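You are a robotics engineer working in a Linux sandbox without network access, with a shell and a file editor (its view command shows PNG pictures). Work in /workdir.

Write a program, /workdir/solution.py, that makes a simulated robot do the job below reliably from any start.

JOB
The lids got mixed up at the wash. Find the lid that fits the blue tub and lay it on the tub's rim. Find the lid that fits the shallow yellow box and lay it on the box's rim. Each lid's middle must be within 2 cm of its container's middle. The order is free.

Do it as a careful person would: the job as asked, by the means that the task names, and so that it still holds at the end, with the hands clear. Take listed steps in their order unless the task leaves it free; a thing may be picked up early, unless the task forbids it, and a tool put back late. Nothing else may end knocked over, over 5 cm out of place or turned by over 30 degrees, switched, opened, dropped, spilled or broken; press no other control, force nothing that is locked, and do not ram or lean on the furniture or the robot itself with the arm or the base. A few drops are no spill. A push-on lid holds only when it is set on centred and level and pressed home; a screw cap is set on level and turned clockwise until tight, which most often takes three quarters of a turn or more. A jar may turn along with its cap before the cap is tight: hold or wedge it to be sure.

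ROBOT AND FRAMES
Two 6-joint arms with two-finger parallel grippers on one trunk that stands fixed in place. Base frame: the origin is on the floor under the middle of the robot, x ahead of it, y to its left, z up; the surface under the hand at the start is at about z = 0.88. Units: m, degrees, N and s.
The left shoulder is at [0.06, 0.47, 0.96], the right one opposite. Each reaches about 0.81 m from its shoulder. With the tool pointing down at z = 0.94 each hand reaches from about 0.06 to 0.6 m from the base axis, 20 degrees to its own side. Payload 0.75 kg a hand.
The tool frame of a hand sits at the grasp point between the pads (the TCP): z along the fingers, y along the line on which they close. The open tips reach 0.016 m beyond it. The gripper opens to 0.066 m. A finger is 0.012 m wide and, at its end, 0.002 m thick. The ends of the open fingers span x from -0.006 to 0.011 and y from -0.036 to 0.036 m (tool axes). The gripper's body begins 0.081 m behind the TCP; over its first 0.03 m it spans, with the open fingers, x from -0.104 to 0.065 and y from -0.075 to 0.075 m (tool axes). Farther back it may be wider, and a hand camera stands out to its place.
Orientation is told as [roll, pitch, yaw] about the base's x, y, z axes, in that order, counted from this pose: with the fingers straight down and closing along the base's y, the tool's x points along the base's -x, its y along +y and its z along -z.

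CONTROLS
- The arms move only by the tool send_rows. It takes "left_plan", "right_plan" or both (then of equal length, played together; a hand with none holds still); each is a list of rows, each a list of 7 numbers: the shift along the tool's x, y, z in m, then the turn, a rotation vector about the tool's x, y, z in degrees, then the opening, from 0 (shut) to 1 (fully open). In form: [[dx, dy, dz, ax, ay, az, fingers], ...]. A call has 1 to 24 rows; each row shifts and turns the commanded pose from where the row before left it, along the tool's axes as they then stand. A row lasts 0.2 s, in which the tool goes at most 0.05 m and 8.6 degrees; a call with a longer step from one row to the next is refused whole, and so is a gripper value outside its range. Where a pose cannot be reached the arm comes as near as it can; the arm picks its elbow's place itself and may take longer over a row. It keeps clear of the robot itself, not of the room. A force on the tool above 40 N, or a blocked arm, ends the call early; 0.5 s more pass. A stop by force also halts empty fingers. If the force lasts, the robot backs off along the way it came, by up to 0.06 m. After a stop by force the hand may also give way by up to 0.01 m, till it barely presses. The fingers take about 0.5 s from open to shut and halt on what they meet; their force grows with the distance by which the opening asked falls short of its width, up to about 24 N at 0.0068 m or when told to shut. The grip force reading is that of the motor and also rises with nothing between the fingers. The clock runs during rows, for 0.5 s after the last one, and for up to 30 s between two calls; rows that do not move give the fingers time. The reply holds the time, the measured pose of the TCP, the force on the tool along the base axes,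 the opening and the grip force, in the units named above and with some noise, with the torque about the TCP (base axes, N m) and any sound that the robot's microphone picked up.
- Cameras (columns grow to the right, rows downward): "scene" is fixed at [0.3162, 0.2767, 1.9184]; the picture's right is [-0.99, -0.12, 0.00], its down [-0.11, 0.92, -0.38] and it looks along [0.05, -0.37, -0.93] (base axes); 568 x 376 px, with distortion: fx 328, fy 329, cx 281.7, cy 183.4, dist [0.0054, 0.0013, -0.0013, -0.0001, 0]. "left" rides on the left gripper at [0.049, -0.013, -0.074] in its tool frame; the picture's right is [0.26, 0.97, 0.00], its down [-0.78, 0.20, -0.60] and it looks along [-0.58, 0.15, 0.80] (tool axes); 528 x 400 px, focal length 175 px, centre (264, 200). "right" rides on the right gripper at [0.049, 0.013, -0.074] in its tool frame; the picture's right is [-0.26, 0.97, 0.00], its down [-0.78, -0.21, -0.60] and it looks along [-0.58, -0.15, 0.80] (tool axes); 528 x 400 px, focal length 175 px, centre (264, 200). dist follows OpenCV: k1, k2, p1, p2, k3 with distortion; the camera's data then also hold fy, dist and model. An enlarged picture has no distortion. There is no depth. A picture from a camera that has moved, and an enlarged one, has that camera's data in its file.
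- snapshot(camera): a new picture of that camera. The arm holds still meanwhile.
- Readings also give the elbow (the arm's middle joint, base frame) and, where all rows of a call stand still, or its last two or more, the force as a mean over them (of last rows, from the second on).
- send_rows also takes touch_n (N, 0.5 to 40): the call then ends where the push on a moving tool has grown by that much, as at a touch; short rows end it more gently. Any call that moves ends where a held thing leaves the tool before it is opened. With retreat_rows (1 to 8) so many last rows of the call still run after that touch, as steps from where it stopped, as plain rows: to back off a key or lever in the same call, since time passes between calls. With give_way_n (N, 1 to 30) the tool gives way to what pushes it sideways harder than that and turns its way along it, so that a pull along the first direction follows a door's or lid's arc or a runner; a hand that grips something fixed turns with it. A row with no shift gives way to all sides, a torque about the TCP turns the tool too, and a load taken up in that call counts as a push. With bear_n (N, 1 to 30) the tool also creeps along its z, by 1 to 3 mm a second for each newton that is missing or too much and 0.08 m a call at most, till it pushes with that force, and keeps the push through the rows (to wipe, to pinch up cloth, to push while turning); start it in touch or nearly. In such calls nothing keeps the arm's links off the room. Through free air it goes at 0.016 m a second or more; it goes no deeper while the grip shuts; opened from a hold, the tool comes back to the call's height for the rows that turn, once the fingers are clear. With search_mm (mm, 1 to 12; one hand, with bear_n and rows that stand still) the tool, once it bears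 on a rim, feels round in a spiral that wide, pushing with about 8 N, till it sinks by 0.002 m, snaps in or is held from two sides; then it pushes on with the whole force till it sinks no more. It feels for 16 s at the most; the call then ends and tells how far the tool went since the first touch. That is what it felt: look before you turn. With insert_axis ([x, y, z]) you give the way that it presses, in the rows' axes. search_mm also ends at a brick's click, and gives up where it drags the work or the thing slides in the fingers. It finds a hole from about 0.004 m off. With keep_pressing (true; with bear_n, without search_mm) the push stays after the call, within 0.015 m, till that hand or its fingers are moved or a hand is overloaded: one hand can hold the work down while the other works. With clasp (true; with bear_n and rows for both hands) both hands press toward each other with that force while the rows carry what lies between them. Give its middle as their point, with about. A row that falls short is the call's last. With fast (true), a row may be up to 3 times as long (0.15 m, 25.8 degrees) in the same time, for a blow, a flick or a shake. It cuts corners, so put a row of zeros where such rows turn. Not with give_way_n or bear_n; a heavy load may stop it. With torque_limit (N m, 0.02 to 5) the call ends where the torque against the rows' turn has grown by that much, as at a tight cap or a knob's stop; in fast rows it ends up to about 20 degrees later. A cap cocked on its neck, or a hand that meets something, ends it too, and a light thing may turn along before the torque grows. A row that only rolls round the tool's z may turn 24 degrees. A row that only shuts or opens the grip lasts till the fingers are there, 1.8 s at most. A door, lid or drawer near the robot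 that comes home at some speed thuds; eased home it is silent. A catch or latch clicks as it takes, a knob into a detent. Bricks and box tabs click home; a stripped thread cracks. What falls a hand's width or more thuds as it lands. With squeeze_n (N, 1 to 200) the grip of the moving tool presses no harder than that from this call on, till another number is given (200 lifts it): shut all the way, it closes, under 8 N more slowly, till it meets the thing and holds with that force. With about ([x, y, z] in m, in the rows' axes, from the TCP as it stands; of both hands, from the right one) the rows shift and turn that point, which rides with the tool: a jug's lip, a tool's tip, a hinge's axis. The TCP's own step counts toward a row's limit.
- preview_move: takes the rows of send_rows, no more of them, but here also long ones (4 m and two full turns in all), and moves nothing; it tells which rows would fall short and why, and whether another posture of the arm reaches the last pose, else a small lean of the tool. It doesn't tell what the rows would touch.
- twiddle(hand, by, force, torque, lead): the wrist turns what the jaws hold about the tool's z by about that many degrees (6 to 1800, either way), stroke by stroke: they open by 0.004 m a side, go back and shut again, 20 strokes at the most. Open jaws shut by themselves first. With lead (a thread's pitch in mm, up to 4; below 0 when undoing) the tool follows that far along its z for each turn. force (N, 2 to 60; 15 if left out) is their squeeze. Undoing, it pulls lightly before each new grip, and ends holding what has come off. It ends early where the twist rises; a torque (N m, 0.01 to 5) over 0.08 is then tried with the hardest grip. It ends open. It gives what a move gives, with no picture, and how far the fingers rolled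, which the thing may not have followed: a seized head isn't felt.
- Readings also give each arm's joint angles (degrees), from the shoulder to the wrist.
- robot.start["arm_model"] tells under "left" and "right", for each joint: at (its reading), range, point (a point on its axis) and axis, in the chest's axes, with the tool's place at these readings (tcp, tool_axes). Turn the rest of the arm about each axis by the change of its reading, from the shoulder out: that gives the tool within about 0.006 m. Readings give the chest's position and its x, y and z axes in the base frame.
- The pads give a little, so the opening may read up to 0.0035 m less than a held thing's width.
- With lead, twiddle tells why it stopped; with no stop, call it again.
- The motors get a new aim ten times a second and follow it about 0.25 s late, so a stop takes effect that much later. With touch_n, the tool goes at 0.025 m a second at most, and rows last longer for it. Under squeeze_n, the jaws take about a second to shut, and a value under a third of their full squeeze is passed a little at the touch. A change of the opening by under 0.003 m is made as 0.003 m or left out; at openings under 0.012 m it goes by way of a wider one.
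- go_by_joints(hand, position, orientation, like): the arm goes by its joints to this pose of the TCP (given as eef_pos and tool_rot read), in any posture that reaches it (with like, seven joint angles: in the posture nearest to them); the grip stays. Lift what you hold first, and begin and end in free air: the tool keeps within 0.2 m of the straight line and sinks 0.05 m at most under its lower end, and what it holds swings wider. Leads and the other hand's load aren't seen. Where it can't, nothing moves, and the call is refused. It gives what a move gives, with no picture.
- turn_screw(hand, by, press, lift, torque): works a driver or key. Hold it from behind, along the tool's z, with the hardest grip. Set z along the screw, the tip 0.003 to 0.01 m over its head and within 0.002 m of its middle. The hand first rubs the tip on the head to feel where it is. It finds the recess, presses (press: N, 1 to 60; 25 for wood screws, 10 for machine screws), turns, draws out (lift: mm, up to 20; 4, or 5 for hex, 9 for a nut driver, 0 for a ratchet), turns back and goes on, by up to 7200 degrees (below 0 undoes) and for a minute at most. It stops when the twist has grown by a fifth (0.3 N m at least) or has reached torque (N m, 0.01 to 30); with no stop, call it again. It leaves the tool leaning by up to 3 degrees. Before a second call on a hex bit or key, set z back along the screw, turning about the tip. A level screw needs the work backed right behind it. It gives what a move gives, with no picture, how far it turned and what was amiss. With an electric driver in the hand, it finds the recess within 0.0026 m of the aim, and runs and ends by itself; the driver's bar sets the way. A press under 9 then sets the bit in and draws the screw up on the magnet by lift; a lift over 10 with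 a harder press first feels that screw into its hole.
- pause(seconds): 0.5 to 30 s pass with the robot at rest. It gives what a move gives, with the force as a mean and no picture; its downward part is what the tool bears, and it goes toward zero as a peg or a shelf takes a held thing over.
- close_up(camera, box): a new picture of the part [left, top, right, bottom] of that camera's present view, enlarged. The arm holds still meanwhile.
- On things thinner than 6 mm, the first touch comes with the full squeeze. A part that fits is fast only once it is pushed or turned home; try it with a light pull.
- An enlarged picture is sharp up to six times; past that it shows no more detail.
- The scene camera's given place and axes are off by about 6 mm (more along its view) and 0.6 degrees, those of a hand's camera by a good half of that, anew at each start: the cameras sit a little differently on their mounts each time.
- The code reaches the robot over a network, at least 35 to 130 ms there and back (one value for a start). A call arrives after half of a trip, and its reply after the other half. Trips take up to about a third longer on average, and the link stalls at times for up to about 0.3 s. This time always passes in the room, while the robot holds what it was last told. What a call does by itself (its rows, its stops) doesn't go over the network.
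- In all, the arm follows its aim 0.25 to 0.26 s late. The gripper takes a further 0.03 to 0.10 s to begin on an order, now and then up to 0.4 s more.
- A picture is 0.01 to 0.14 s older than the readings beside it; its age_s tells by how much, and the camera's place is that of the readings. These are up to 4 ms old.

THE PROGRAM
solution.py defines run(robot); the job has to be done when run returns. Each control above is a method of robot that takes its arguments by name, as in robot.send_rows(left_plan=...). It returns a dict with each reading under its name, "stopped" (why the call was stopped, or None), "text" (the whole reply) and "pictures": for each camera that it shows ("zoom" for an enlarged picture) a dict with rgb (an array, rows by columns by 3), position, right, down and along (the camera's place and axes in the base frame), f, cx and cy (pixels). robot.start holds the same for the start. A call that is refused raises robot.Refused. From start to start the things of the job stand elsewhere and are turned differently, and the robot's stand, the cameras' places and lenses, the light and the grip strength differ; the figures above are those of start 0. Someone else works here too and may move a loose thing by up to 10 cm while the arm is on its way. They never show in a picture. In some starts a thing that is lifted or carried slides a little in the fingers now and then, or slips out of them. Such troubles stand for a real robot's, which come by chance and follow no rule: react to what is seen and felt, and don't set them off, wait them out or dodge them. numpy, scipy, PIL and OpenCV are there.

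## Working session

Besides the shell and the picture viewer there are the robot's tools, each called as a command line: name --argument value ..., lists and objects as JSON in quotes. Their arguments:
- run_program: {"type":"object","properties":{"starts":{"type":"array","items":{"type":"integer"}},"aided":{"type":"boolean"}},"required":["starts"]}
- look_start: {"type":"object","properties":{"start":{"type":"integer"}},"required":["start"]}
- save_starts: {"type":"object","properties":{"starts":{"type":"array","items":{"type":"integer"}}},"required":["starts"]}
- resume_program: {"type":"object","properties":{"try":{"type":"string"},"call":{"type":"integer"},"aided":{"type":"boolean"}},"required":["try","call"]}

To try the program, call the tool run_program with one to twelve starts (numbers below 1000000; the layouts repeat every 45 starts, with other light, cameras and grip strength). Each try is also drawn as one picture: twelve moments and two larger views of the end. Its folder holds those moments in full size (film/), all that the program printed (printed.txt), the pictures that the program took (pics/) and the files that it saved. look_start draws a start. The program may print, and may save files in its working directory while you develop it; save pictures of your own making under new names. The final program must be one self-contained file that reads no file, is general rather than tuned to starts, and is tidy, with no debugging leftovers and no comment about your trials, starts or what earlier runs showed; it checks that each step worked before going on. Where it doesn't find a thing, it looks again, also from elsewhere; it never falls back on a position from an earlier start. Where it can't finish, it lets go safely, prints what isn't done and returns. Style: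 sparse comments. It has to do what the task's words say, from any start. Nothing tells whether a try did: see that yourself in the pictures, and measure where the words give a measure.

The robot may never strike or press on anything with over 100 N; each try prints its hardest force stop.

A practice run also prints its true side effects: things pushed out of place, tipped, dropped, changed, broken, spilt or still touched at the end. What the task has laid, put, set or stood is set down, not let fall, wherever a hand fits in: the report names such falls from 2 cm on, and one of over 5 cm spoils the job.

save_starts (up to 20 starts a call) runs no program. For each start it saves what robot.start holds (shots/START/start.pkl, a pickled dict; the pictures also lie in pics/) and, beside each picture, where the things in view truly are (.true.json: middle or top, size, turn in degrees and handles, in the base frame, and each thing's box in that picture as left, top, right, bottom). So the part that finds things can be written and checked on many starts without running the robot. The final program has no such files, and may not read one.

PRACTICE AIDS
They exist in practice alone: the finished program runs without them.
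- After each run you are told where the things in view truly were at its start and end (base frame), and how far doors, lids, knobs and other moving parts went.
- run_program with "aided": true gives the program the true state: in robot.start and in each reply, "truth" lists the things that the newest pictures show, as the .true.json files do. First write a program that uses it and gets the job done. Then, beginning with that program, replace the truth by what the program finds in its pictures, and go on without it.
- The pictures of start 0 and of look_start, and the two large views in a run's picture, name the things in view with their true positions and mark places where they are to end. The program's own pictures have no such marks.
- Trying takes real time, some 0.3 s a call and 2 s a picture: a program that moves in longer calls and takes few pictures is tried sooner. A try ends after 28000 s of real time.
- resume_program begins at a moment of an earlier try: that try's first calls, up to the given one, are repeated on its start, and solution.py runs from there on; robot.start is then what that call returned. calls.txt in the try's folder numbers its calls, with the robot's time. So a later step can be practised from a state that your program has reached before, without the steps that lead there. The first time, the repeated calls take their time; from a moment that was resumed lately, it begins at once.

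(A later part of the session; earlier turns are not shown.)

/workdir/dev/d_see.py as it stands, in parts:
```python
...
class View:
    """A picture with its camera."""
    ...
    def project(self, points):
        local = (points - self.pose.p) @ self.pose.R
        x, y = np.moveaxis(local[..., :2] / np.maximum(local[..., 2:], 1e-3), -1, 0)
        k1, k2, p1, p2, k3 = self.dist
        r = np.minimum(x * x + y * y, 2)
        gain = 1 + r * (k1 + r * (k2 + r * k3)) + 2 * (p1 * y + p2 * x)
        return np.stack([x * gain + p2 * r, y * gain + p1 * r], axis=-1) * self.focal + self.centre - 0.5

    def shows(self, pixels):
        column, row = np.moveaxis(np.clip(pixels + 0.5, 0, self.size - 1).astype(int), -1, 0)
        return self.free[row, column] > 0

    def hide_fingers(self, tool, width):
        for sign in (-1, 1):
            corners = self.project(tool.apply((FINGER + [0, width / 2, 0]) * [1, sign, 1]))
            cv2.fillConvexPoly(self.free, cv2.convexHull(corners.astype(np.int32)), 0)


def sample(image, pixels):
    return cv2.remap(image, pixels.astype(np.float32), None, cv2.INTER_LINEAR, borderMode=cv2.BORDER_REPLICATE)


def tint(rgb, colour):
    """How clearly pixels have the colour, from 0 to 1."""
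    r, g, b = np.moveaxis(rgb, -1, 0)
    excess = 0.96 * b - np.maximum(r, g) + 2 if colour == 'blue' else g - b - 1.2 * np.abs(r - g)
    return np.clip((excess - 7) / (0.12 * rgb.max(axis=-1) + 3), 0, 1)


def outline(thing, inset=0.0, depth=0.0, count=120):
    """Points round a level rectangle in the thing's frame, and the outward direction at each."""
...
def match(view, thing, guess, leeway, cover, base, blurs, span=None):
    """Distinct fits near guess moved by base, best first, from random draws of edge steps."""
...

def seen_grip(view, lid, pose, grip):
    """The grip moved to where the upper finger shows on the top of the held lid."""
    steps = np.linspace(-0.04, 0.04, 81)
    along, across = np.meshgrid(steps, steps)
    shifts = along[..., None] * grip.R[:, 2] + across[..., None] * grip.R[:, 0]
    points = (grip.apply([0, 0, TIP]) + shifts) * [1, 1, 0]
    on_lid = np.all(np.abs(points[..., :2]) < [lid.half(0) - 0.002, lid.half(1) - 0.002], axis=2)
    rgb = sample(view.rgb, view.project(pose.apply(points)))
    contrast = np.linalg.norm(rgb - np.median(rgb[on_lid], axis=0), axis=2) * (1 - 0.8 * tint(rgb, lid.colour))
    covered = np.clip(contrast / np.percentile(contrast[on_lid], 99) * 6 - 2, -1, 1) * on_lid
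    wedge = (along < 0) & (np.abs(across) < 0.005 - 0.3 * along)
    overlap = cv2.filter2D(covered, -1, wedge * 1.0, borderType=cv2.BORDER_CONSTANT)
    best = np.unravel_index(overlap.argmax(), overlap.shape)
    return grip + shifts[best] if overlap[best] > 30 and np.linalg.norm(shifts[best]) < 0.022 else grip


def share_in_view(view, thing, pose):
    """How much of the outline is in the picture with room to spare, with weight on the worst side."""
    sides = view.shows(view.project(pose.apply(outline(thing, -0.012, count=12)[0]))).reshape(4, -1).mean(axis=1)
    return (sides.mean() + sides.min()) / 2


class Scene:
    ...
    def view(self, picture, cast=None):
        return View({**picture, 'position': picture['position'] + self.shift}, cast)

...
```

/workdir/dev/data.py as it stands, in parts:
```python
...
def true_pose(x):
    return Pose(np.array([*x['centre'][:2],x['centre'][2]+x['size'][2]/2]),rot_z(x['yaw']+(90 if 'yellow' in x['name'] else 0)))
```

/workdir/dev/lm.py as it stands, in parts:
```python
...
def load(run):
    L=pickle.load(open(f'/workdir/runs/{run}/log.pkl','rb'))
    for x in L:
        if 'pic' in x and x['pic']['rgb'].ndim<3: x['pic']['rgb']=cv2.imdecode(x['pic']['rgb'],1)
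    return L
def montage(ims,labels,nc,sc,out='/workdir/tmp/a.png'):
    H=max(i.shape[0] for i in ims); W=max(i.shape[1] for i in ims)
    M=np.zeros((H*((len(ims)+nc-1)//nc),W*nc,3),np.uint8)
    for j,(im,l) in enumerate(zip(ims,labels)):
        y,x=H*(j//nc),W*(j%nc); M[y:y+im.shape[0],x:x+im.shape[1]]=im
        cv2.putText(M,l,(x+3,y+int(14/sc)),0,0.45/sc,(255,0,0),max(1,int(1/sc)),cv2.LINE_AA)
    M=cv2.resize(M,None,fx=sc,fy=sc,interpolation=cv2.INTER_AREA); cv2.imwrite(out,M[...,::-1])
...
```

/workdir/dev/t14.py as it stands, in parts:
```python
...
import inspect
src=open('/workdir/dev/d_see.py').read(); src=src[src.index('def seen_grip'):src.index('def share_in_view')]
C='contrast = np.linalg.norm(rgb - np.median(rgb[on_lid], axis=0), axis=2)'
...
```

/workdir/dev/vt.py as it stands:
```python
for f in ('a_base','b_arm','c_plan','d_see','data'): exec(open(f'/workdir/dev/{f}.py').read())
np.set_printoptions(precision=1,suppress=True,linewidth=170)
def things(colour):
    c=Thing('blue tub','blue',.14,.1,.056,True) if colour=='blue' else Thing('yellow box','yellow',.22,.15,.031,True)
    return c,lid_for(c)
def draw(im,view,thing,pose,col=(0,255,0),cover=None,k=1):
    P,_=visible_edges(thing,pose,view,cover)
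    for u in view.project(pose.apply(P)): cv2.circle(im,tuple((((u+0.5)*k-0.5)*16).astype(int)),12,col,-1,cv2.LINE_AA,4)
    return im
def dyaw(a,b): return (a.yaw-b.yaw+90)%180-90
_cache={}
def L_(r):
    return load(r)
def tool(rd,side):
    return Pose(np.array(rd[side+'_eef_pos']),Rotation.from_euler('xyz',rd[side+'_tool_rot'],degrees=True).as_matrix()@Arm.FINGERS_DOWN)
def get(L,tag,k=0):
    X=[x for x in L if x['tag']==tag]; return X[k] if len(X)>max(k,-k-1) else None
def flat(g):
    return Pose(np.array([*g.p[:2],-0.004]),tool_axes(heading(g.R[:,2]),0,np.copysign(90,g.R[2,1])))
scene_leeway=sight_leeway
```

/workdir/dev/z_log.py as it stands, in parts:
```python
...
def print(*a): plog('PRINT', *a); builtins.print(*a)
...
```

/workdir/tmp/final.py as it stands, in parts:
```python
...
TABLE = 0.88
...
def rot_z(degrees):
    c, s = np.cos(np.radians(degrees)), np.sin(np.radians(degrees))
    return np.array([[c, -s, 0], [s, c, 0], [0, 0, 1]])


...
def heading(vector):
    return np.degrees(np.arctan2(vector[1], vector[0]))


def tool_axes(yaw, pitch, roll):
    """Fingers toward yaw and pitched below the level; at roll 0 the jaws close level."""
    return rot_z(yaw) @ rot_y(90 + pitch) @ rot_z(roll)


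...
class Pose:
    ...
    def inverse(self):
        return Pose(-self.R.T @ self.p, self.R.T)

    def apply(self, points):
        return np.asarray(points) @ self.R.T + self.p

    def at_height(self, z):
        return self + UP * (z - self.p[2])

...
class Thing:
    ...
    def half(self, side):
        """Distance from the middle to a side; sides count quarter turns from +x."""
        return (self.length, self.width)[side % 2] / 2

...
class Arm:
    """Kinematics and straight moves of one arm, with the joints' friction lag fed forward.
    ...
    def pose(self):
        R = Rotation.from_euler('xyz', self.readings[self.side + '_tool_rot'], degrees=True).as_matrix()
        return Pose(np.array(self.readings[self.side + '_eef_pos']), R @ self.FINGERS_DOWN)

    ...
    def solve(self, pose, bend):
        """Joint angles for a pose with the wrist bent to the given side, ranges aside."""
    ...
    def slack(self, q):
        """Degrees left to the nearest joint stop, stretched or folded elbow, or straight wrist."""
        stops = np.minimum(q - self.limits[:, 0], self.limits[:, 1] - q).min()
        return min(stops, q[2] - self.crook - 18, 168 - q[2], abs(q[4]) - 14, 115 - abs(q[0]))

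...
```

```bash
cd /workdir; python - <<'E'
import re,glob,collections,numpy as np
S=collections.defaultdict(list)
for p in glob.glob('/workdir/runs/01[367]_*/log.txt')+glob.glob('/workdir/runs/021_*/log.txt'):
    for l in open(p):
        m=re.match(r'\s+#\d+ (\S+) (\w+) s(\S+) u(\S+)(?: BAD)?\s+moved \[([^\]]*)\] (\S+)',l)
        if m: S[m[1].replace('unfinished/','')+' '+m[2]].append((float(m[3]),float(m[4]),np.linalg.norm([float(v) for v in m[5].split()]),float(m[6])))
for k,v in sorted(S.items()):
    v=np.array(v); print('%-32s n%3d  s'%(k,len(v)),np.sort(v[:,0])[:4],'med %.2f'%np.median(v[:,0]),'u',np.sort(v[:,1])[:3],'moved',np.sort(v[:,2])[-3:].round(),'deg',np.sort(v[:,3])[-2:])
E
cat dev/t9.py; ls shots/0 shots/0/pics
```

```text
aim/check_hold lidb              n 25  s [0.53 0.65 0.68 0.68] med 0.70 u [0.68 0.75 0.76] moved [44. 46. 46.] deg [ 6.6 10.7]
aim/check_hold lidy              n 26  s [0.54 0.55 0.58 0.6 ] med 0.66 u [0.72 0.77 0.78] moved [33. 35. 36.] deg [5.9 6.4]
aim/seen_in_place blub           n 25  s [0.43 0.45 0.49 0.5 ] med 0.55 u [0.52 0.55 0.58] moved [0. 0. 0.] deg [0.3 0.5]
aim/seen_in_place yely           n 26  s [0.53 0.58 0.58 0.59] med 0.67 u [0.65 0.66 0.66] moved [0. 1. 1.] deg [0.3 0.3]
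aim/survey blub                  n 20  s [0.47 0.48 0.49 0.49] med 0.54 u [0.62 0.63 0.63] moved [15. 16. 26.] deg [2.7 3.3]
lower/check_hold lidb            n 75  s [0.54 0.57 0.58 0.58] med 0.68 u [0.65 0.67 0.68] moved [10. 11. 15.] deg [4.3 4.5]
lower/check_hold lidy            n 78  s [0.49 0.49 0.52 0.54] med 0.67 u [0.65 0.68 0.69] moved [ 7.  8. 13.] deg [3.  3.6]
miss blub                        n152  s [0. 0. 0. 0.] med 0.56 u [0. 0. 0.] moved [21. 25. 28.] deg [2.6 3.1]
miss yely                        n164  s [0.34 0.35 0.35 0.38] med 0.67 u [0.44 0.46 0.46] moved [12. 12. 12.] deg [1.  1.7]
miss/check_lid lidb              n 76  s [0.61 0.65 0.66 0.66] med 0.73 u [0.71 0.72 0.72] moved [5. 5. 6.] deg [4.8 5.6]
miss/check_lid lidy              n 82  s [0.59 0.59 0.59 0.59] med 0.77 u [0.67 0.68 0.7 ] moved [ 6.  7. 13.] deg [3.4 3.5]
push/approach/survey lidb        n 25  s [0.59 0.61 0.62 0.62] med 0.70 u [0.71 0.72 0.73] moved [29. 30. 30.] deg [7.6 8. ]
push/approach/survey lidy        n 27  s [0.54 0.55 0.55 0.55] med 0.66 u [0.68 0.69 0.71] moved [23. 24. 27.] deg [5.2 5.6]
push/check_lid lidb              n 30  s [0.29 0.3  0.31 0.31] med 0.48 u [0.49 0.51 0.52] moved [5. 6. 8.] deg [3.1 3.9]
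push/check_lid lidy              n 43  s [0.35 0.36 0.37 0.37] med 0.44 u [0.53 0.55 0.58] moved [8. 8. 9.] deg [2.4 3.1]
seen_in_place blub               n 25  s [0.33 0.36 0.38 0.41] med 0.50 u [0.47 0.49 0.54] moved [1. 1. 2.] deg [0.3 0.3]
seen_in_place yely               n 26  s [0.54 0.58 0.6  0.6 ] med 0.74 u [0.65 0.66 0.66] moved [1. 1. 2.] deg [0.3 0.3]
take/approach/survey lidb        n 29  s [0.58 0.59 0.61 0.62] med 0.66 u [0.66 0.69 0.69] moved [38. 39. 42.] deg [6.1 6.2]
take/approach/survey lidy        n 26  s [0.41 0.44 0.47 0.47] med 0.57 u [0.58 0.59 0.61] moved [31. 33. 37.] deg [5.8 6.1]
take/survey lidb                 n 29  s [0.51 0.51 0.52 0.53] med 0.59 u [0.57 0.6  0.61] moved [22. 23. 26.] deg [3.2 3.5]
take/survey lidy                 n 26  s [0.37 0.41 0.46 0.48] med 0.60 u [0.57 0.59 0.61] moved [13. 15. 17.] deg [2.1 2.3]
exec(open('/workdir/dev/vt.py').read())
ims=[];ls=[]
for s in sorted(int(x) for x in os.listdir('/workdir/shots') if int(x)>=int(sys.argv[1])):
    st=pickle.load(open(f'/workdir/shots/{s}/start.pkl','rb')); v=View(st['pictures']['scene']); tr=json.load(open(f'/workdir/shots/{s}/pics/000_scene.true.json'))
    tr={x['name']:x for x in (tr if isinstance(tr,list) else tr['things'])}; line=str(s).ljust(4); im=st['pictures']['scene']['rgb'].copy(); bad=False
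    for col in NAMES:
        c,l=things(col); S=sightings(v,c)
        for n,th in zip(NAMES[col],(c,l)):
            if n not in tr: line+=' MISSING'; bad=True; continue
            T=true_pose(tr[n]); d=[np.linalg.norm(v.project(p.p)-v.project(T.p)) for p in S]; k=int(np.argmin(d)) if d else -1
            line+=' %d(%2.0f %3.0f)'%(k,min(d[k],99),dyaw(S[k],T)) if d else ' none'
            bad|=not d or k>1 or d[k]>9 or abs(dyaw(S[k],T))>8
            cv2.polylines(im,[v.project(T.apply(outline(th,count=2)[0])).astype(np.int32)],True,(255,0,0),1)
    if bad: print(line); ims.append(im); ls.append(str(s))
pickle.dump((ims,ls),open('/workdir/tmp/ims.pkl','wb')); print(len(ims))
shots/0:
pics
start.pkl

shots/0/pics:
000_left.json
000_left.png
000_left.true.json
000_right.json
000_right.png
000_right.true.json
000_scene.json
000_scene.png
000_scene.true.json
```

```bash
cd /workdir; python - <<'E'
p='/workdir/dev/d_see.py'; s=open(p).read()
new='''def spill(view, thing, pose):
    """How much of a band round the thing's silhouette has its colour too."""
    band = np.zeros_like(view.free)
    for inset, value in (-0.022, 1), (-0.004, 0):
        corners = np.concatenate([outline(thing, inset, depth, 2)[0] for depth in (0, thing.depth)])
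        cv2.fillConvexPoly(band, cv2.convexHull(view.project(pose.apply(corners)).round().astype(np.int32)), value)
    colours = tint(view.rgb[band * view.free > 0], thing.colour)
    return colours.sum() / (len(colours) + 1)


'''
s=s.replace('def seen_grip(',new+'def seen_grip('); open(p,'w').write(s)
E
cat > dev/t16.py <<'E'
exec(open('/workdir/dev/vt.py').read())
TN = {'blue tub': 'blue tub', 'lid of the blue tub': 'blue tub lid', 'yellow box': 'yellow food box', 'lid of the yellow box': 'yellow food box lid'}
ims=[];ls=[]
for r in sys.argv[2:]:
  for i,x in enumerate(load(r)):
    if 'search' in x['tag'] and x['tag'].endswith(sys.argv[1]) and x['fits']:
        rows=[]; im=x['pic']['rgb'].copy()
        for f in x['fits']:
            if f['score']<0.17 or f['support']<0.42: continue
            th=things('blue' if 'blue' in f['name'] else 'yellow')[f['name'].startswith('lid')]
            v=View({**x['pic'],'position':f['cam']},f['cast']); P=Pose(*f['pose']); T=true_pose(x['truth'][TN[f['name']]])
            sp=spill(v,th,P); rows.append((f['score']*max(0,1-2*sp),'%s%s s%.2f sp%.2f d%s y%d'%(f['name'][:3],th.colour[0],f['score'],sp,((P.p-T.p)*100).round().astype(int),dyaw(P,T)),v,th,P))
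        rows.sort(key=lambda r:-r[0])
        print(r[-3:],i,' | '.join('%.2f %s'%r[:2] for r in rows[:3]))
        for k,row in enumerate(rows[:1]): draw(im,row[2],row[3],row[4],(255,0,0))
        if rows: ims.append(im); ls.append(r[-3:]+' %d'%i)
montage(ims[:12],ls,3,0.8)
E
python dev/t16.py hand_view 022_start181 022_start183 | cut -c1-190 | head -36
```

```text
181 47 0.42 lidb s0.65 sp0.18 d[0 1 0] y1 | 0.38 lidb s0.59 sp0.18 d[0 1 0] y1 | 0.21 blub s0.34 sp0.19 d[ 3 25  9] y-86
181 48 0.55 blub s0.55 sp0.00 d[0 1 0] y0 | 0.38 lidb s0.52 sp0.14 d[ -4 -23 -10] y-89 | 0.34 lidb s0.50 sp0.16 d[  8   2 -10] y-89
181 49 0.54 blub s0.54 sp0.00 d[ 0  0 -1] y4 | 0.46 blub s0.47 sp0.01 d[ 0  1 -2] y4 | 0.26 lidb s0.50 sp0.23 d[ -3 -20 -12] y-87
181 50 0.48 blub s0.51 sp0.03 d[1 1 0] y3 | 0.43 blub s0.45 sp0.03 d[1 1 0] y3 | 0.33 lidb s0.61 sp0.23 d[ -3 -21 -10] y-88
181 76 0.12 yely s0.29 sp0.29 d[ 10 -12 -13] y-88 | 0.04 yely s0.36 sp0.45 d[ 6 -7 -9] y0 | 0.03 lidy s0.35 sp0.46 d[ 24   6 -15] y0
181 77 0.26 yely s0.52 sp0.25 d[ 5 -3 -7] y-89 | 0.20 yely s0.70 sp0.35 d[10 -9 -9] y0 | 0.17 yely s0.53 sp0.34 d[ 6 -5 -6] y0
181 78 0.07 lidy s0.40 sp0.42 d[  3  -2 -11] y-86 | 0.05 lidy s0.40 sp0.44 d[  8  -7 -14] y2 | 0.03 yely s0.55 sp0.48 d[ 5  2 -5] y4
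181 79 0.22 yely s0.51 sp0.28 d[2 2 1] y2 | 0.03 yely s0.46 sp0.47 d[ 12  10 -10] y-86 | 0.02 yely s0.35 sp0.47 d[12 10 -9] y-86
183 3 0.43 lidb s0.48 sp0.05 d[ 1  1 -5] y-2 | 0.39 lidb s0.43 sp0.05 d[ 0  2 -5] y-1 | 0.13 lidb s0.39 sp0.33 d[ 11  -4 -16] y85
183 4 0.41 blub s0.45 sp0.04 d[ 2  3 -5] y-2 | 0.31 blub s0.31 sp0.00 d[-4  8  6] y86 | 0.26 lidb s0.51 sp0.25 d[ -2 -22 -15] y-75
183 5 0.60 lidb s0.60 sp0.00 d[ 14  28 -17] y88 | 0.57 blub s0.57 sp0.00 d[ 1  0 -3] y0 | 0.55 blub s0.55 sp0.00 d[16 44 -6] y-16
183 6 0.63 lidb s0.67 sp0.03 d[ 2  1 -3] y-1 | 0.53 blub s0.56 sp0.03 d[ 1 -1 -1] y0 | 0.46 lidb s0.78 sp0.20 d[  2  17 -14] y88
183 11 0.33 yely s0.49 sp0.17 d[-4  5 -4] y-3 | 0.33 yely s0.50 sp0.18 d[-2 12 -1] y84 | 0.09 yely s0.51 sp0.41 d[  3  -2 -12] y86
183 12 0.32 yely s0.50 sp0.19 d[ 4  0 -9] y84 | 0.29 yely s0.68 sp0.28 d[ 5 -3 -8] y-3 | 0.27 yely s0.58 sp0.27 d[ 4 -2 -7] y-3
183 13 0.39 yely s0.65 sp0.20 d[ 0 -2 -1] y0 | 0.35 lidy s0.65 sp0.23 d[-1 -2  0] y0 | 0.14 lidy s0.44 sp0.34 d[ 9 18  3] y0
183 14 0.37 yely s0.62 sp0.20 d[ 0 -2  0] y0 | 0.31 yely s0.52 sp0.20 d[ 0 -2  0] y0 | 0.11 yely s0.33 sp0.34 d[ 7 -8 -6] y89
183 38 0.42 lidb s0.47 sp0.05 d[ 1  1 -5] y-2 | 0.38 lidb s0.42 sp0.06 d[ 0  2 -5] y-1 | 0.15 lidb s0.40 sp0.31 d[ 11  -4 -16] y85
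183 39 0.41 blub s0.46 sp0.05 d[ 2  3 -5] y-2 | 0.26 lidb s0.53 sp0.25 d[ -2 -22 -15] y-75 | 0.23 lidb s0.33 sp0.16 d[ 11   4 -10] y86
183 40 0.60 lidb s0.60 sp0.00 d[ 14  28 -17] y88 | 0.56 blub s0.56 sp0.00 d[ 1  0 -3] y0 | 0.54 blub s0.54 sp0.00 d[16 45 -6] y-16
183 41 0.54 blub s0.55 sp0.01 d[ 1 -1 -1] y0 | 0.47 lidb s0.79 sp0.20 d[  2  17 -14] y88 | 0.33 blub s0.44 sp0.13 d[ 5 37 -3] y-17
183 47 0.45 lidb s0.50 sp0.05 d[ 1  2 -5] y-1 | 0.30 lidb s0.61 sp0.25 d[-4  2 -5] y-1 | 0.21 lidb s0.54 sp0.31 d[  1  -4 -17] y88
183 48 0.41 blub s0.45 sp0.05 d[ 2  3 -5] y-2 | 0.26 lidb s0.51 sp0.24 d[ -2 -22 -15] y-75 | 0.26 lidb s0.33 sp0.11 d[ 11   4 -10] y87
183 49 0.60 lidb s0.60 sp0.00 d[ 14  28 -17] y89 | 0.57 blub s0.57 sp0.00 d[ 1  0 -3] y0 | 0.55 blub s0.55 sp0.00 d[15 43 -5] y-16
183 50 0.66 lidb s0.69 sp0.02 d[ 2  1 -3] y-1 | 0.54 blub s0.55 sp0.01 d[ 1 -1 -1] y0 | 0.45 lidb s0.78 sp0.21 d[  2  17 -14] y88
```

View /workdir/tmp/a.png

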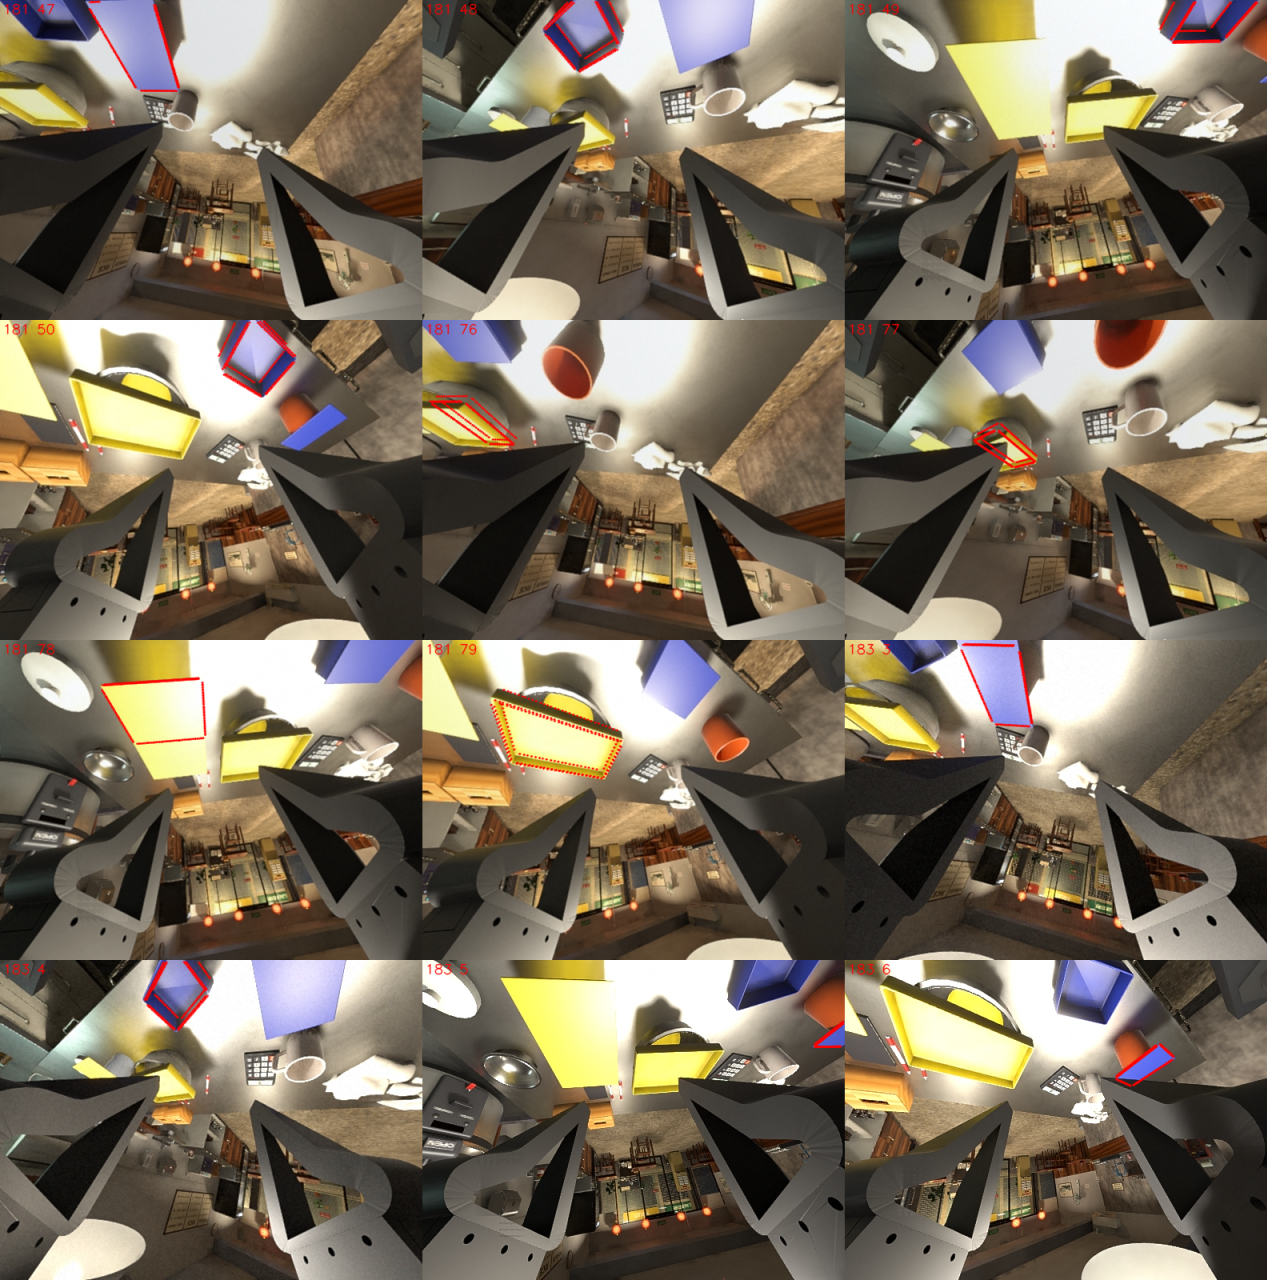

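save_starts --starts '[225,226,227,228,229,230,231,232,233,234,235,236,237,238,239,240,241,242,243,244]'

```text
shots/225: start.pkl, pics/000_scene.true.json, pics/000_right.true.json, pics/000_left.true.json
shots/226: start.pkl, pics/000_scene.true.json, pics/000_right.true.json, pics/000_left.true.json
shots/227: start.pkl, pics/000_scene.true.json, pics/000_right.true.json, pics/000_left.true.json
shots/228: start.pkl, pics/000_scene.true.json, pics/000_right.true.json, pics/000_left.true.json
shots/229: start.pkl, pics/000_scene.true.json, pics/000_right.true.json, pics/000_left.true.json
shots/230: start.pkl, pics/000_scene.true.json, pics/000_right.true.json, pics/000_left.true.json
shots/231: start.pkl, pics/000_scene.true.json, pics/000_right.true.json, pics/000_left.true.json
shots/232: start.pkl, pics/000_scene.true.json, pics/000_right.true.json, pics/000_left.true.json
shots/233: start.pkl, pics/000_scene.true.json, pics/000_right.true.json, pics/000_left.true.json
shots/234: start.pkl, pics/000_scene.true.json, pics/000_right.true.json, pics/000_left.true.json
shots/235: start.pkl, pics/000_scene.true.json, pics/000_right.true.json, pics/000_left.true.json
shots/236: start.pkl, pics/000_scene.true.json, pics/000_right.true.json, pics/000_left.true.json
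shots/237: start.pkl, pics/000_scene.true.json, pics/000_right.true.json, pics/000_left.true.json
shots/238: start.pkl, pics/000_scene.true.json, pics/000_right.true.json, pics/000_left.true.json
shots/239: start.pkl, pics/000_scene.true.json, pics/000_right.true.json, pics/000_left.true.json
shots/240: start.pkl, pics/000_scene.true.json, pics/000_right.true.json, pics/000_left.true.json
shots/241: start.pkl, pics/000_scene.true.json, pics/000_right.true.json, pics/000_left.true.json
shots/242: start.pkl, pics/000_scene.true.json, pics/000_right.true.json, pics/000_left.true.json
shots/243: start.pkl, pics/000_scene.true.json, pics/000_right.true.json, pics/000_left.true.json
shots/244: start.pkl, pics/000_scene.true.json, pics/000_right.true.json, pics/000_left.true.json
```

save_starts --starts '[270,271,272,273,274,275,276,277,278,279,280,281,282,283,284,285,286,287,288,289]'

```text
shots/270: start.pkl, pics/000_scene.true.json, pics/000_right.true.json, pics/000_left.true.json
shots/271: start.pkl, pics/000_scene.true.json, pics/000_right.true.json, pics/000_left.true.json
shots/272: start.pkl, pics/000_scene.true.json, pics/000_right.true.json, pics/000_left.true.json
shots/273: start.pkl, pics/000_scene.true.json, pics/000_right.true.json, pics/000_left.true.json
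shots/274: start.pkl, pics/000_scene.true.json, pics/000_right.true.json, pics/000_left.true.json
shots/275: start.pkl, pics/000_scene.true.json, pics/000_right.true.json, pics/000_left.true.json
shots/276: start.pkl, pics/000_scene.true.json, pics/000_right.true.json, pics/000_left.true.json
shots/277: start.pkl, pics/000_scene.true.json, pics/000_right.true.json, pics/000_left.true.json
shots/278: start.pkl, pics/000_scene.true.json, pics/000_right.true.json, pics/000_left.true.json
shots/279: start.pkl, pics/000_scene.true.json, pics/000_right.true.json, pics/000_left.true.json
shots/280: start.pkl, pics/000_scene.true.json, pics/000_right.true.json, pics/000_left.true.json
shots/281: start.pkl, pics/000_scene.true.json, pics/000_right.true.json, pics/000_left.true.json
shots/282: start.pkl, pics/000_scene.true.json, pics/000_right.true.json, pics/000_left.true.json
shots/283: start.pkl, pics/000_scene.true.json, pics/000_right.true.json, pics/000_left.true.json
shots/284: start.pkl, pics/000_scene.true.json, pics/000_right.true.json, pics/000_left.true.json
shots/285: start.pkl, pics/000_scene.true.json, pics/000_right.true.json, pics/000_left.true.json
shots/286: start.pkl, pics/000_scene.true.json, pics/000_right.true.json, pics/000_left.true.json
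shots/287: start.pkl, pics/000_scene.true.json, pics/000_right.true.json, pics/000_left.true.json
shots/288: start.pkl, pics/000_scene.true.json, pics/000_right.true.json, pics/000_left.true.json
shots/289: start.pkl, pics/000_scene.true.json, pics/000_right.true.json, pics/000_left.true.json
```

save_starts --starts '[315,316,317,318,319,320,321,322,323,324,325,326,327,328,329,330,331,332,333,334]'

```text
shots/315: start.pkl, pics/000_scene.true.json, pics/000_right.true.json, pics/000_left.true.json
shots/316: start.pkl, pics/000_scene.true.json, pics/000_right.true.json, pics/000_left.true.json
shots/317: start.pkl, pics/000_scene.true.json, pics/000_right.true.json, pics/000_left.true.json
shots/318: start.pkl, pics/000_scene.true.json, pics/000_right.true.json, pics/000_left.true.json
shots/319: start.pkl, pics/000_scene.true.json, pics/000_right.true.json, pics/000_left.true.json
shots/320: start.pkl, pics/000_scene.true.json, pics/000_right.true.json, pics/000_left.true.json
shots/321: start.pkl, pics/000_scene.true.json, pics/000_right.true.json, pics/000_left.true.json
shots/322: start.pkl, pics/000_scene.true.json, pics/000_right.true.json, pics/000_left.true.json
shots/323: start.pkl, pics/000_scene.true.json, pics/000_right.true.json, pics/000_left.true.json
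shots/324: start.pkl, pics/000_scene.true.json, pics/000_right.true.json, pics/000_left.true.json
shots/325: start.pkl, pics/000_scene.true.json, pics/000_right.true.json, pics/000_left.true.json
shots/326: start.pkl, pics/000_scene.true.json, pics/000_right.true.json, pics/000_left.true.json
shots/327: start.pkl, pics/000_scene.true.json, pics/000_right.true.json, pics/000_left.true.json
shots/328: start.pkl, pics/000_scene.true.json, pics/000_right.true.json, pics/000_left.true.json
shots/329: start.pkl, pics/000_scene.true.json, pics/000_right.true.json, pics/000_left.true.json
shots/330: start.pkl, pics/000_scene.true.json, pics/000_right.true.json, pics/000_left.true.json
shots/331: start.pkl, pics/000_scene.true.json, pics/000_right.true.json, pics/000_left.true.json
shots/332: start.pkl, pics/000_scene.true.json, pics/000_right.true.json, pics/000_left.true.json
shots/333: start.pkl, pics/000_scene.true.json, pics/000_right.true.json, pics/000_left.true.json
shots/334: start.pkl, pics/000_scene.true.json, pics/000_right.true.json, pics/000_left.true.json
```

save_starts --starts '[360,361,362,363,364,365,366,367,368,369,370,371,372,373,374,375,376,377,378,379]'

```text
shots/360: start.pkl, pics/000_scene.true.json, pics/000_right.true.json, pics/000_left.true.json
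shots/361: start.pkl, pics/000_scene.true.json, pics/000_right.true.json, pics/000_left.true.json
shots/362: start.pkl, pics/000_scene.true.json, pics/000_right.true.json, pics/000_left.true.json
shots/363: start.pkl, pics/000_scene.true.json, pics/000_right.true.json, pics/000_left.true.json
shots/364: start.pkl, pics/000_scene.true.json, pics/000_right.true.json, pics/000_left.true.json
shots/365: start.pkl, pics/000_scene.true.json, pics/000_right.true.json, pics/000_left.true.json
shots/366: start.pkl, pics/000_scene.true.json, pics/000_right.true.json, pics/000_left.true.json
shots/367: start.pkl, pics/000_scene.true.json, pics/000_right.true.json, pics/000_left.true.json
shots/368: start.pkl, pics/000_scene.true.json, pics/000_right.true.json, pics/000_left.true.json
shots/369: start.pkl, pics/000_scene.true.json, pics/000_right.true.json, pics/000_left.true.json
shots/370: start.pkl, pics/000_scene.true.json, pics/000_right.true.json, pics/000_left.true.json
shots/371: start.pkl, pics/000_scene.true.json, pics/000_right.true.json, pics/000_left.true.json
shots/372: start.pkl, pics/000_scene.true.json, pics/000_right.true.json, pics/000_left.true.json
shots/373: start.pkl, pics/000_scene.true.json, pics/000_right.true.json, pics/000_left.true.json
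shots/374: start.pkl, pics/000_scene.true.json, pics/000_right.true.json, pics/000_left.true.json
shots/375: start.pkl, pics/000_scene.true.json, pics/000_right.true.json, pics/000_left.true.json
shots/376: start.pkl, pics/000_scene.true.json, pics/000_right.true.json, pics/000_left.true.json
shots/377: start.pkl, pics/000_scene.true.json, pics/000_right.true.json, pics/000_left.true.json
shots/378: start.pkl, pics/000_scene.true.json, pics/000_right.true.json, pics/000_left.true.json
shots/379: start.pkl, pics/000_scene.true.json, pics/000_right.true.json, pics/000_left.true.json
```

```bash
cd /workdir; cat > dev/t17.py <<'E'
exec(open('/workdir/dev/vt.py').read())
rows=[]; cams=[]
for s in sorted(int(x) for x in os.listdir('/workdir/shots')):
    st=pickle.load(open(f'/workdir/shots/{s}/start.pkl','rb')); v=View(st['pictures']['scene']); tr=json.load(open(f'/workdir/shots/{s}/pics/000_scene.true.json'))
    tr={x['name']:x for x in (tr if isinstance(tr,list) else tr['things'])}; cams.append(v.pose.p)
    for col in NAMES:
        for n,th in zip(NAMES[col],things(col)):
            if n not in tr: print(s,n,'MISSING'); continue
            T=true_pose(tr[n]); g=np.stack(np.meshgrid(np.linspace(-1,1,15)*(th.half(0)-.008),np.linspace(-1,1,15)*(th.half(1)-.008),0),-1)[:,:,0]
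            px=v.project(T.apply(g)); rgb=sample(v.rgb,px); vis=(np.maximum(tint(rgb,col),rgb.min(-1)>200)*v.shows(px)).mean()
            im=st['pictures']['scene']['rgb'].copy(); cv2.polylines(im,[v.project(T.apply(outline(th,count=2)[0])).astype(np.int32)],True,(255,0,0),1)
            rows.append((vis,s,n,im))
rows.sort(key=lambda r:r[0]); print([(r[1],r[2][:1]+r[2][-3:],round(float(r[0]),2)) for r in rows[:24]]); print(len(cams),np.percentile(cams,[0,10,50,90,100],axis=0)*100)
montage([r[3] for r in rows[:12]],['%d %s'%r[1:3] for r in rows[:12]],3,0.72)
E
python dev/t17.py
```

```text
[(240, 'blid', 0.38), (93, 'blid', 0.61), (329, 'btub', 0.61), (369, 'blid', 0.63), (375, 'blid', 0.63), (372, 'blid', 0.65), (56, 'ylid', 0.66), (279, 'btub', 0.67), (135, 'btub', 0.67), (90, 'btub', 0.68), (315, 'btub', 0.69), (374, 'btub', 0.7), (55, 'btub', 0.71), (362, 'btub', 0.71), (234, 'btub', 0.72), (91, 'btub', 0.72), (15, 'blid', 0.73), (46, 'btub', 0.74), (6, 'btub', 0.74), (324, 'btub', 0.74), (95, 'blid', 0.75), (316, 'btub', 0.76), (11, 'ylid', 0.76), (325, 'btub', 0.77)]
140 [[  4.3 -39.4 191.8]
 [ 13.5 -25.1 195.8]
 [ 27.8  -2.8 203.8]
 [ 39.9  21.3 211. ]
 [ 47.8  35.2 233.9]]
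```

View /workdir/tmp/a.png

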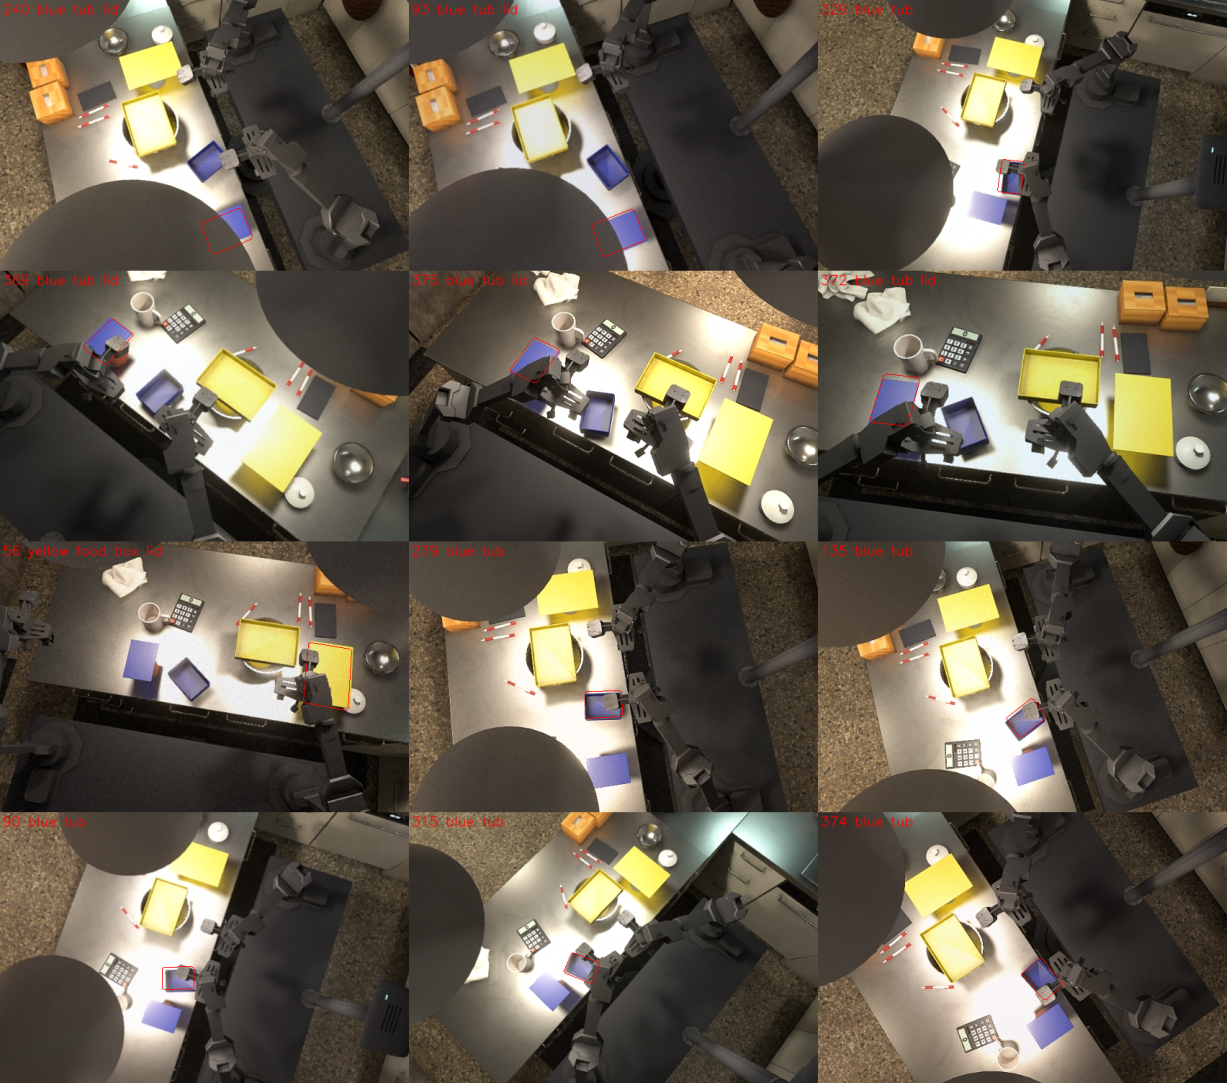

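```bash
cd /workdir; cat > dev/t18.py <<'E'
exec(open('/workdir/dev/vt.py').read())
class R: start=pickle.load(open('/workdir/shots/0/start.pkl','rb'))
arms=[Arm(R,s,dict(R.start)) for s in ('left','right')]
V={}
for a in arms: V[a.side]=View(R.start['pictures'][a.side]); V[a.side].hide_fingers(a.pose,a.width)
rng=np.random.default_rng(0); tub,bl=things('blue'); box,yl=things('yellow'); C=[]
for _ in range(40):
    dy=rng.choice([0,.05,.1,.15]); dx=rng.choice([0,0,.05])
    C.append([(tub,(rng.uniform(.345,.5),.17+dy-rng.uniform(.145,.26),.936),rng.uniform(0,180)),(bl,(.42+dx,.17+dy,1.013),0),(box,(.56+dx,-.27+dy,1.022),90),(yl,(.48+dx,-.5+dy,1.013),0)])
def wp(arm,point,H,far,lead,mins):
    yaw,distance=heading(point-arm.shoulder),np.linalg.norm((point-arm.shoulder)[:2])
    short=max(mins,distance-far)
    return Pose(point-short*rot_z(yaw)[:,0],tool_axes(yaw,heading([short,H-0.13])+lead,0)).at_height(TABLE+H)
for H,far,lead,mins in [(.37,.43,0,.12),(.37,.43,8,.12),(.42,.40,0,.12),(.42,.40,5,.12),(.42,.36,5,.2),(.45,.36,3,.2),(.42,.3,3,.25)]:
  for pts in ([(.47,.35),(.47,.08)],[(.45,.35),(.42,.05),(.56,.2)],[(.44,.4),(.44,.2),(.44,0)]):
    W=[(a,wp(a,np.array([x,-a.sign*y,TABLE]),H,far,lead,mins)) for a in arms for x,y in pts]
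    S=np.array([[max(share_in_view(V[a.side],t,a.pose@P.inverse()@Pose(np.array(p),rot_z(y))) for a,P in W) for t,p,y in c] for c in C])
    print(H,far,lead,mins,len(pts),'slack %d'%min(a.slack(a.solve(P,1)) for a,P in W),(S.min(0)*100).round(),(S.mean(0)*100).round())
E
python dev/t18.py
```

```text
0.37 0.43 0 0.12 2 slack 21 [42. 35. 72. 64.] [93. 49. 91. 96.]
0.37 0.43 0 0.12 3 slack 17 [58. 66. 84. 58.] [99. 97. 93. 91.]
0.37 0.43 0 0.12 3 slack 27 [ 94. 100.  70.  76.] [100. 100.  92.  87.]
0.37 0.43 8 0.12 2 slack 3 [35. 51. 64. 55.] [95. 80. 78. 81.]
0.37 0.43 8 0.12 3 slack -4 [54. 54. 68. 55.] [98. 85. 86. 79.]
0.37 0.43 8 0.12 3 slack 18 [94. 89. 64. 58.] [100.  97.  81.  78.]
0.42 0.4 0 0.12 2 slack 3 [ 61.  38. 100.  79.] [ 97.  70. 100.  98.]
0.42 0.4 0 0.12 3 slack -3 [82. 94. 95. 69.] [100. 100. 100.  97.]
0.42 0.4 0 0.12 3 slack 8 [100. 100.  75.  78.] [100. 100.  96.  90.]
0.42 0.4 5 0.12 2 slack -18 [67. 74. 84. 62.] [99. 94. 96. 93.]
0.42 0.4 5 0.12 3 slack -18 [55. 59. 84. 61.] [99. 90. 94. 88.]
0.42 0.4 5 0.12 3 slack -6 [100.  89.  71.  69.] [100.  97.  94.  90.]
0.42 0.36 5 0.2 2 slack 19 [94. 94. 95. 79.] [100. 100.  99.  98.]
0.42 0.36 5 0.2 3 slack 17 [100.  90.  90.  73.] [100. 100.  97.  98.]
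0.42 0.36 5 0.2 3 slack 16 [100. 100.  89.  89.] [100. 100.  98.  98.]
0.45 0.36 3 0.2 2 slack -6 [ 89. 100. 100. 100.] [100. 100. 100. 100.]
0.45 0.36 3 0.2 3 slack -5 [100. 100. 100.  90.] [100. 100. 100.  99.]
0.45 0.36 3 0.2 3 slack 8 [100. 100. 100. 100.] [100. 100. 100. 100.]
0.42 0.3 3 0.25 2 slack 24 [ 88. 100. 100. 100.] [100. 100. 100. 100.]
0.42 0.3 3 0.25 3 slack 22 [100. 100. 100. 100.] [100. 100. 100. 100.]
0.42 0.3 3 0.25 3 slack 20 [100. 100. 100. 100.] [100. 100. 100. 100.]
```

```bash
cd /workdir; cat > dev/t19.py <<'E'
exec(open('/workdir/dev/vt.py').read())
import collections
TN = {'blue tub': 'blue tub', 'lid of the blue tub': 'blue tub lid', 'yellow box': 'yellow food box', 'lid of the yellow box': 'yellow food box lid'}
S=collections.defaultdict(list)
for r in sorted(os.path.basename(p) for a in sys.argv[1:] for p in glob.glob('/workdir/runs/'+a)):
  for i,x in enumerate(load(r)):
    if x['tag'].endswith('spots') and x['fits']:
        v=View({**x['pic'],'position':x['fits'][0]['cam']},x['fits'][0]['cast'])
        for f in x['fits']:
            if f['score']<0.17 or f['support']<0.42: continue
            col='blue' if 'blue' in f['name'] else 'yellow'; th=things(col)[f['name'].startswith('lid')]
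            P=Pose(*f['pose']); T=true_pose(x['truth'][TN[f['name']]]); d=P.p-T.p
            near=min(np.linalg.norm((P.p-true_pose(x['truth'][n]).p)[:2]) for n in NAMES[col])<0.09
            kind='true' if np.linalg.norm(d[:2])<0.028 and abs(d[2])<0.045 and abs(dyaw(P,T))<6 else 'offset' if np.linalg.norm(d[:2])<0.09 else 'swap' if near else 'far'
            sp=spill(v,th,P); S[f['name'],kind].append((f['score'],sp,f['score']*(1-sp)**2,P.p[2]))
for k,v in sorted(S.items()):
    v=np.array(v); print('%-24s %-6s n%3d'%(*k,len(v)),*[n+str((np.percentile(v[:,j],[0,5,50,95,100])*100).round().astype(int)) for j,n in enumerate(('s','sp','merit','z'))])
E
python dev/t19.py '013*' '016*' '017*' '022_start18[0179]'
```

```text
blue tub                 offset n 23 s[20 24 30 36 37] sp[11 11 16 24 26] merit[15 15 20 25 26] z[ 73  74  91  96 104]
blue tub                 true   n 40 s[34 42 54 63 66] sp[ 0  0  0  6 14] merit[25 41 54 61 64] z[91 91 93 94 95]
lid of the blue tub      offset n 58 s[28 34 39 45 52] sp[ 2  7 25 36 39] merit[15 16 21 38 45] z[ 74  96 100 102 106]
lid of the blue tub      swap   n 76 s[19 24 37 51 58] sp[ 0  4 17 36 46] merit[ 8 14 24 43 50] z[ 68  71  87 100 111]
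lid of the blue tub      true   n 30 s[41 58 74 79 81] sp[ 0  0  7 18 18] merit[41 50 60 70 73] z[ 98  99 100 102 103]
lid of the yellow box    far    n  9 s[24 26 32 41 41] sp[36 39 50 54 54] merit[ 7  7  9 10 10] z[ 85  85  85 101 101]
lid of the yellow box    offset n112 s[27 29 36 43 45] sp[18 26 45 54 59] merit[ 6  7 11 20 25] z[ 84  88 100 102 104]
lid of the yellow box    swap   n 84 s[23 25 40 58 60] sp[30 32 48 71 73] merit[ 4  4 10 16 19] z[ 83  84  89 102 104]
lid of the yellow box    true   n 54 s[45 46 71 82 83] sp[16 18 28 34 36] merit[27 29 36 51 59] z[100 100 101 102 102]
yellow box               offset n 49 s[22 22 28 33 35] sp[18 19 27 41 47] merit[ 9 10 14 18 18] z[ 82  84 100 103 104]
yellow box               swap   n  2 s[23 23 23 23 23] sp[12 12 12 12 12] merit[18 18 18 18 18] z[105 105 105 105 105]
yellow box               true   n 49 s[50 51 64 71 73] sp[10 10 17 27 29] merit[32 36 41 54 54] z[101 101 102 103 103]
```

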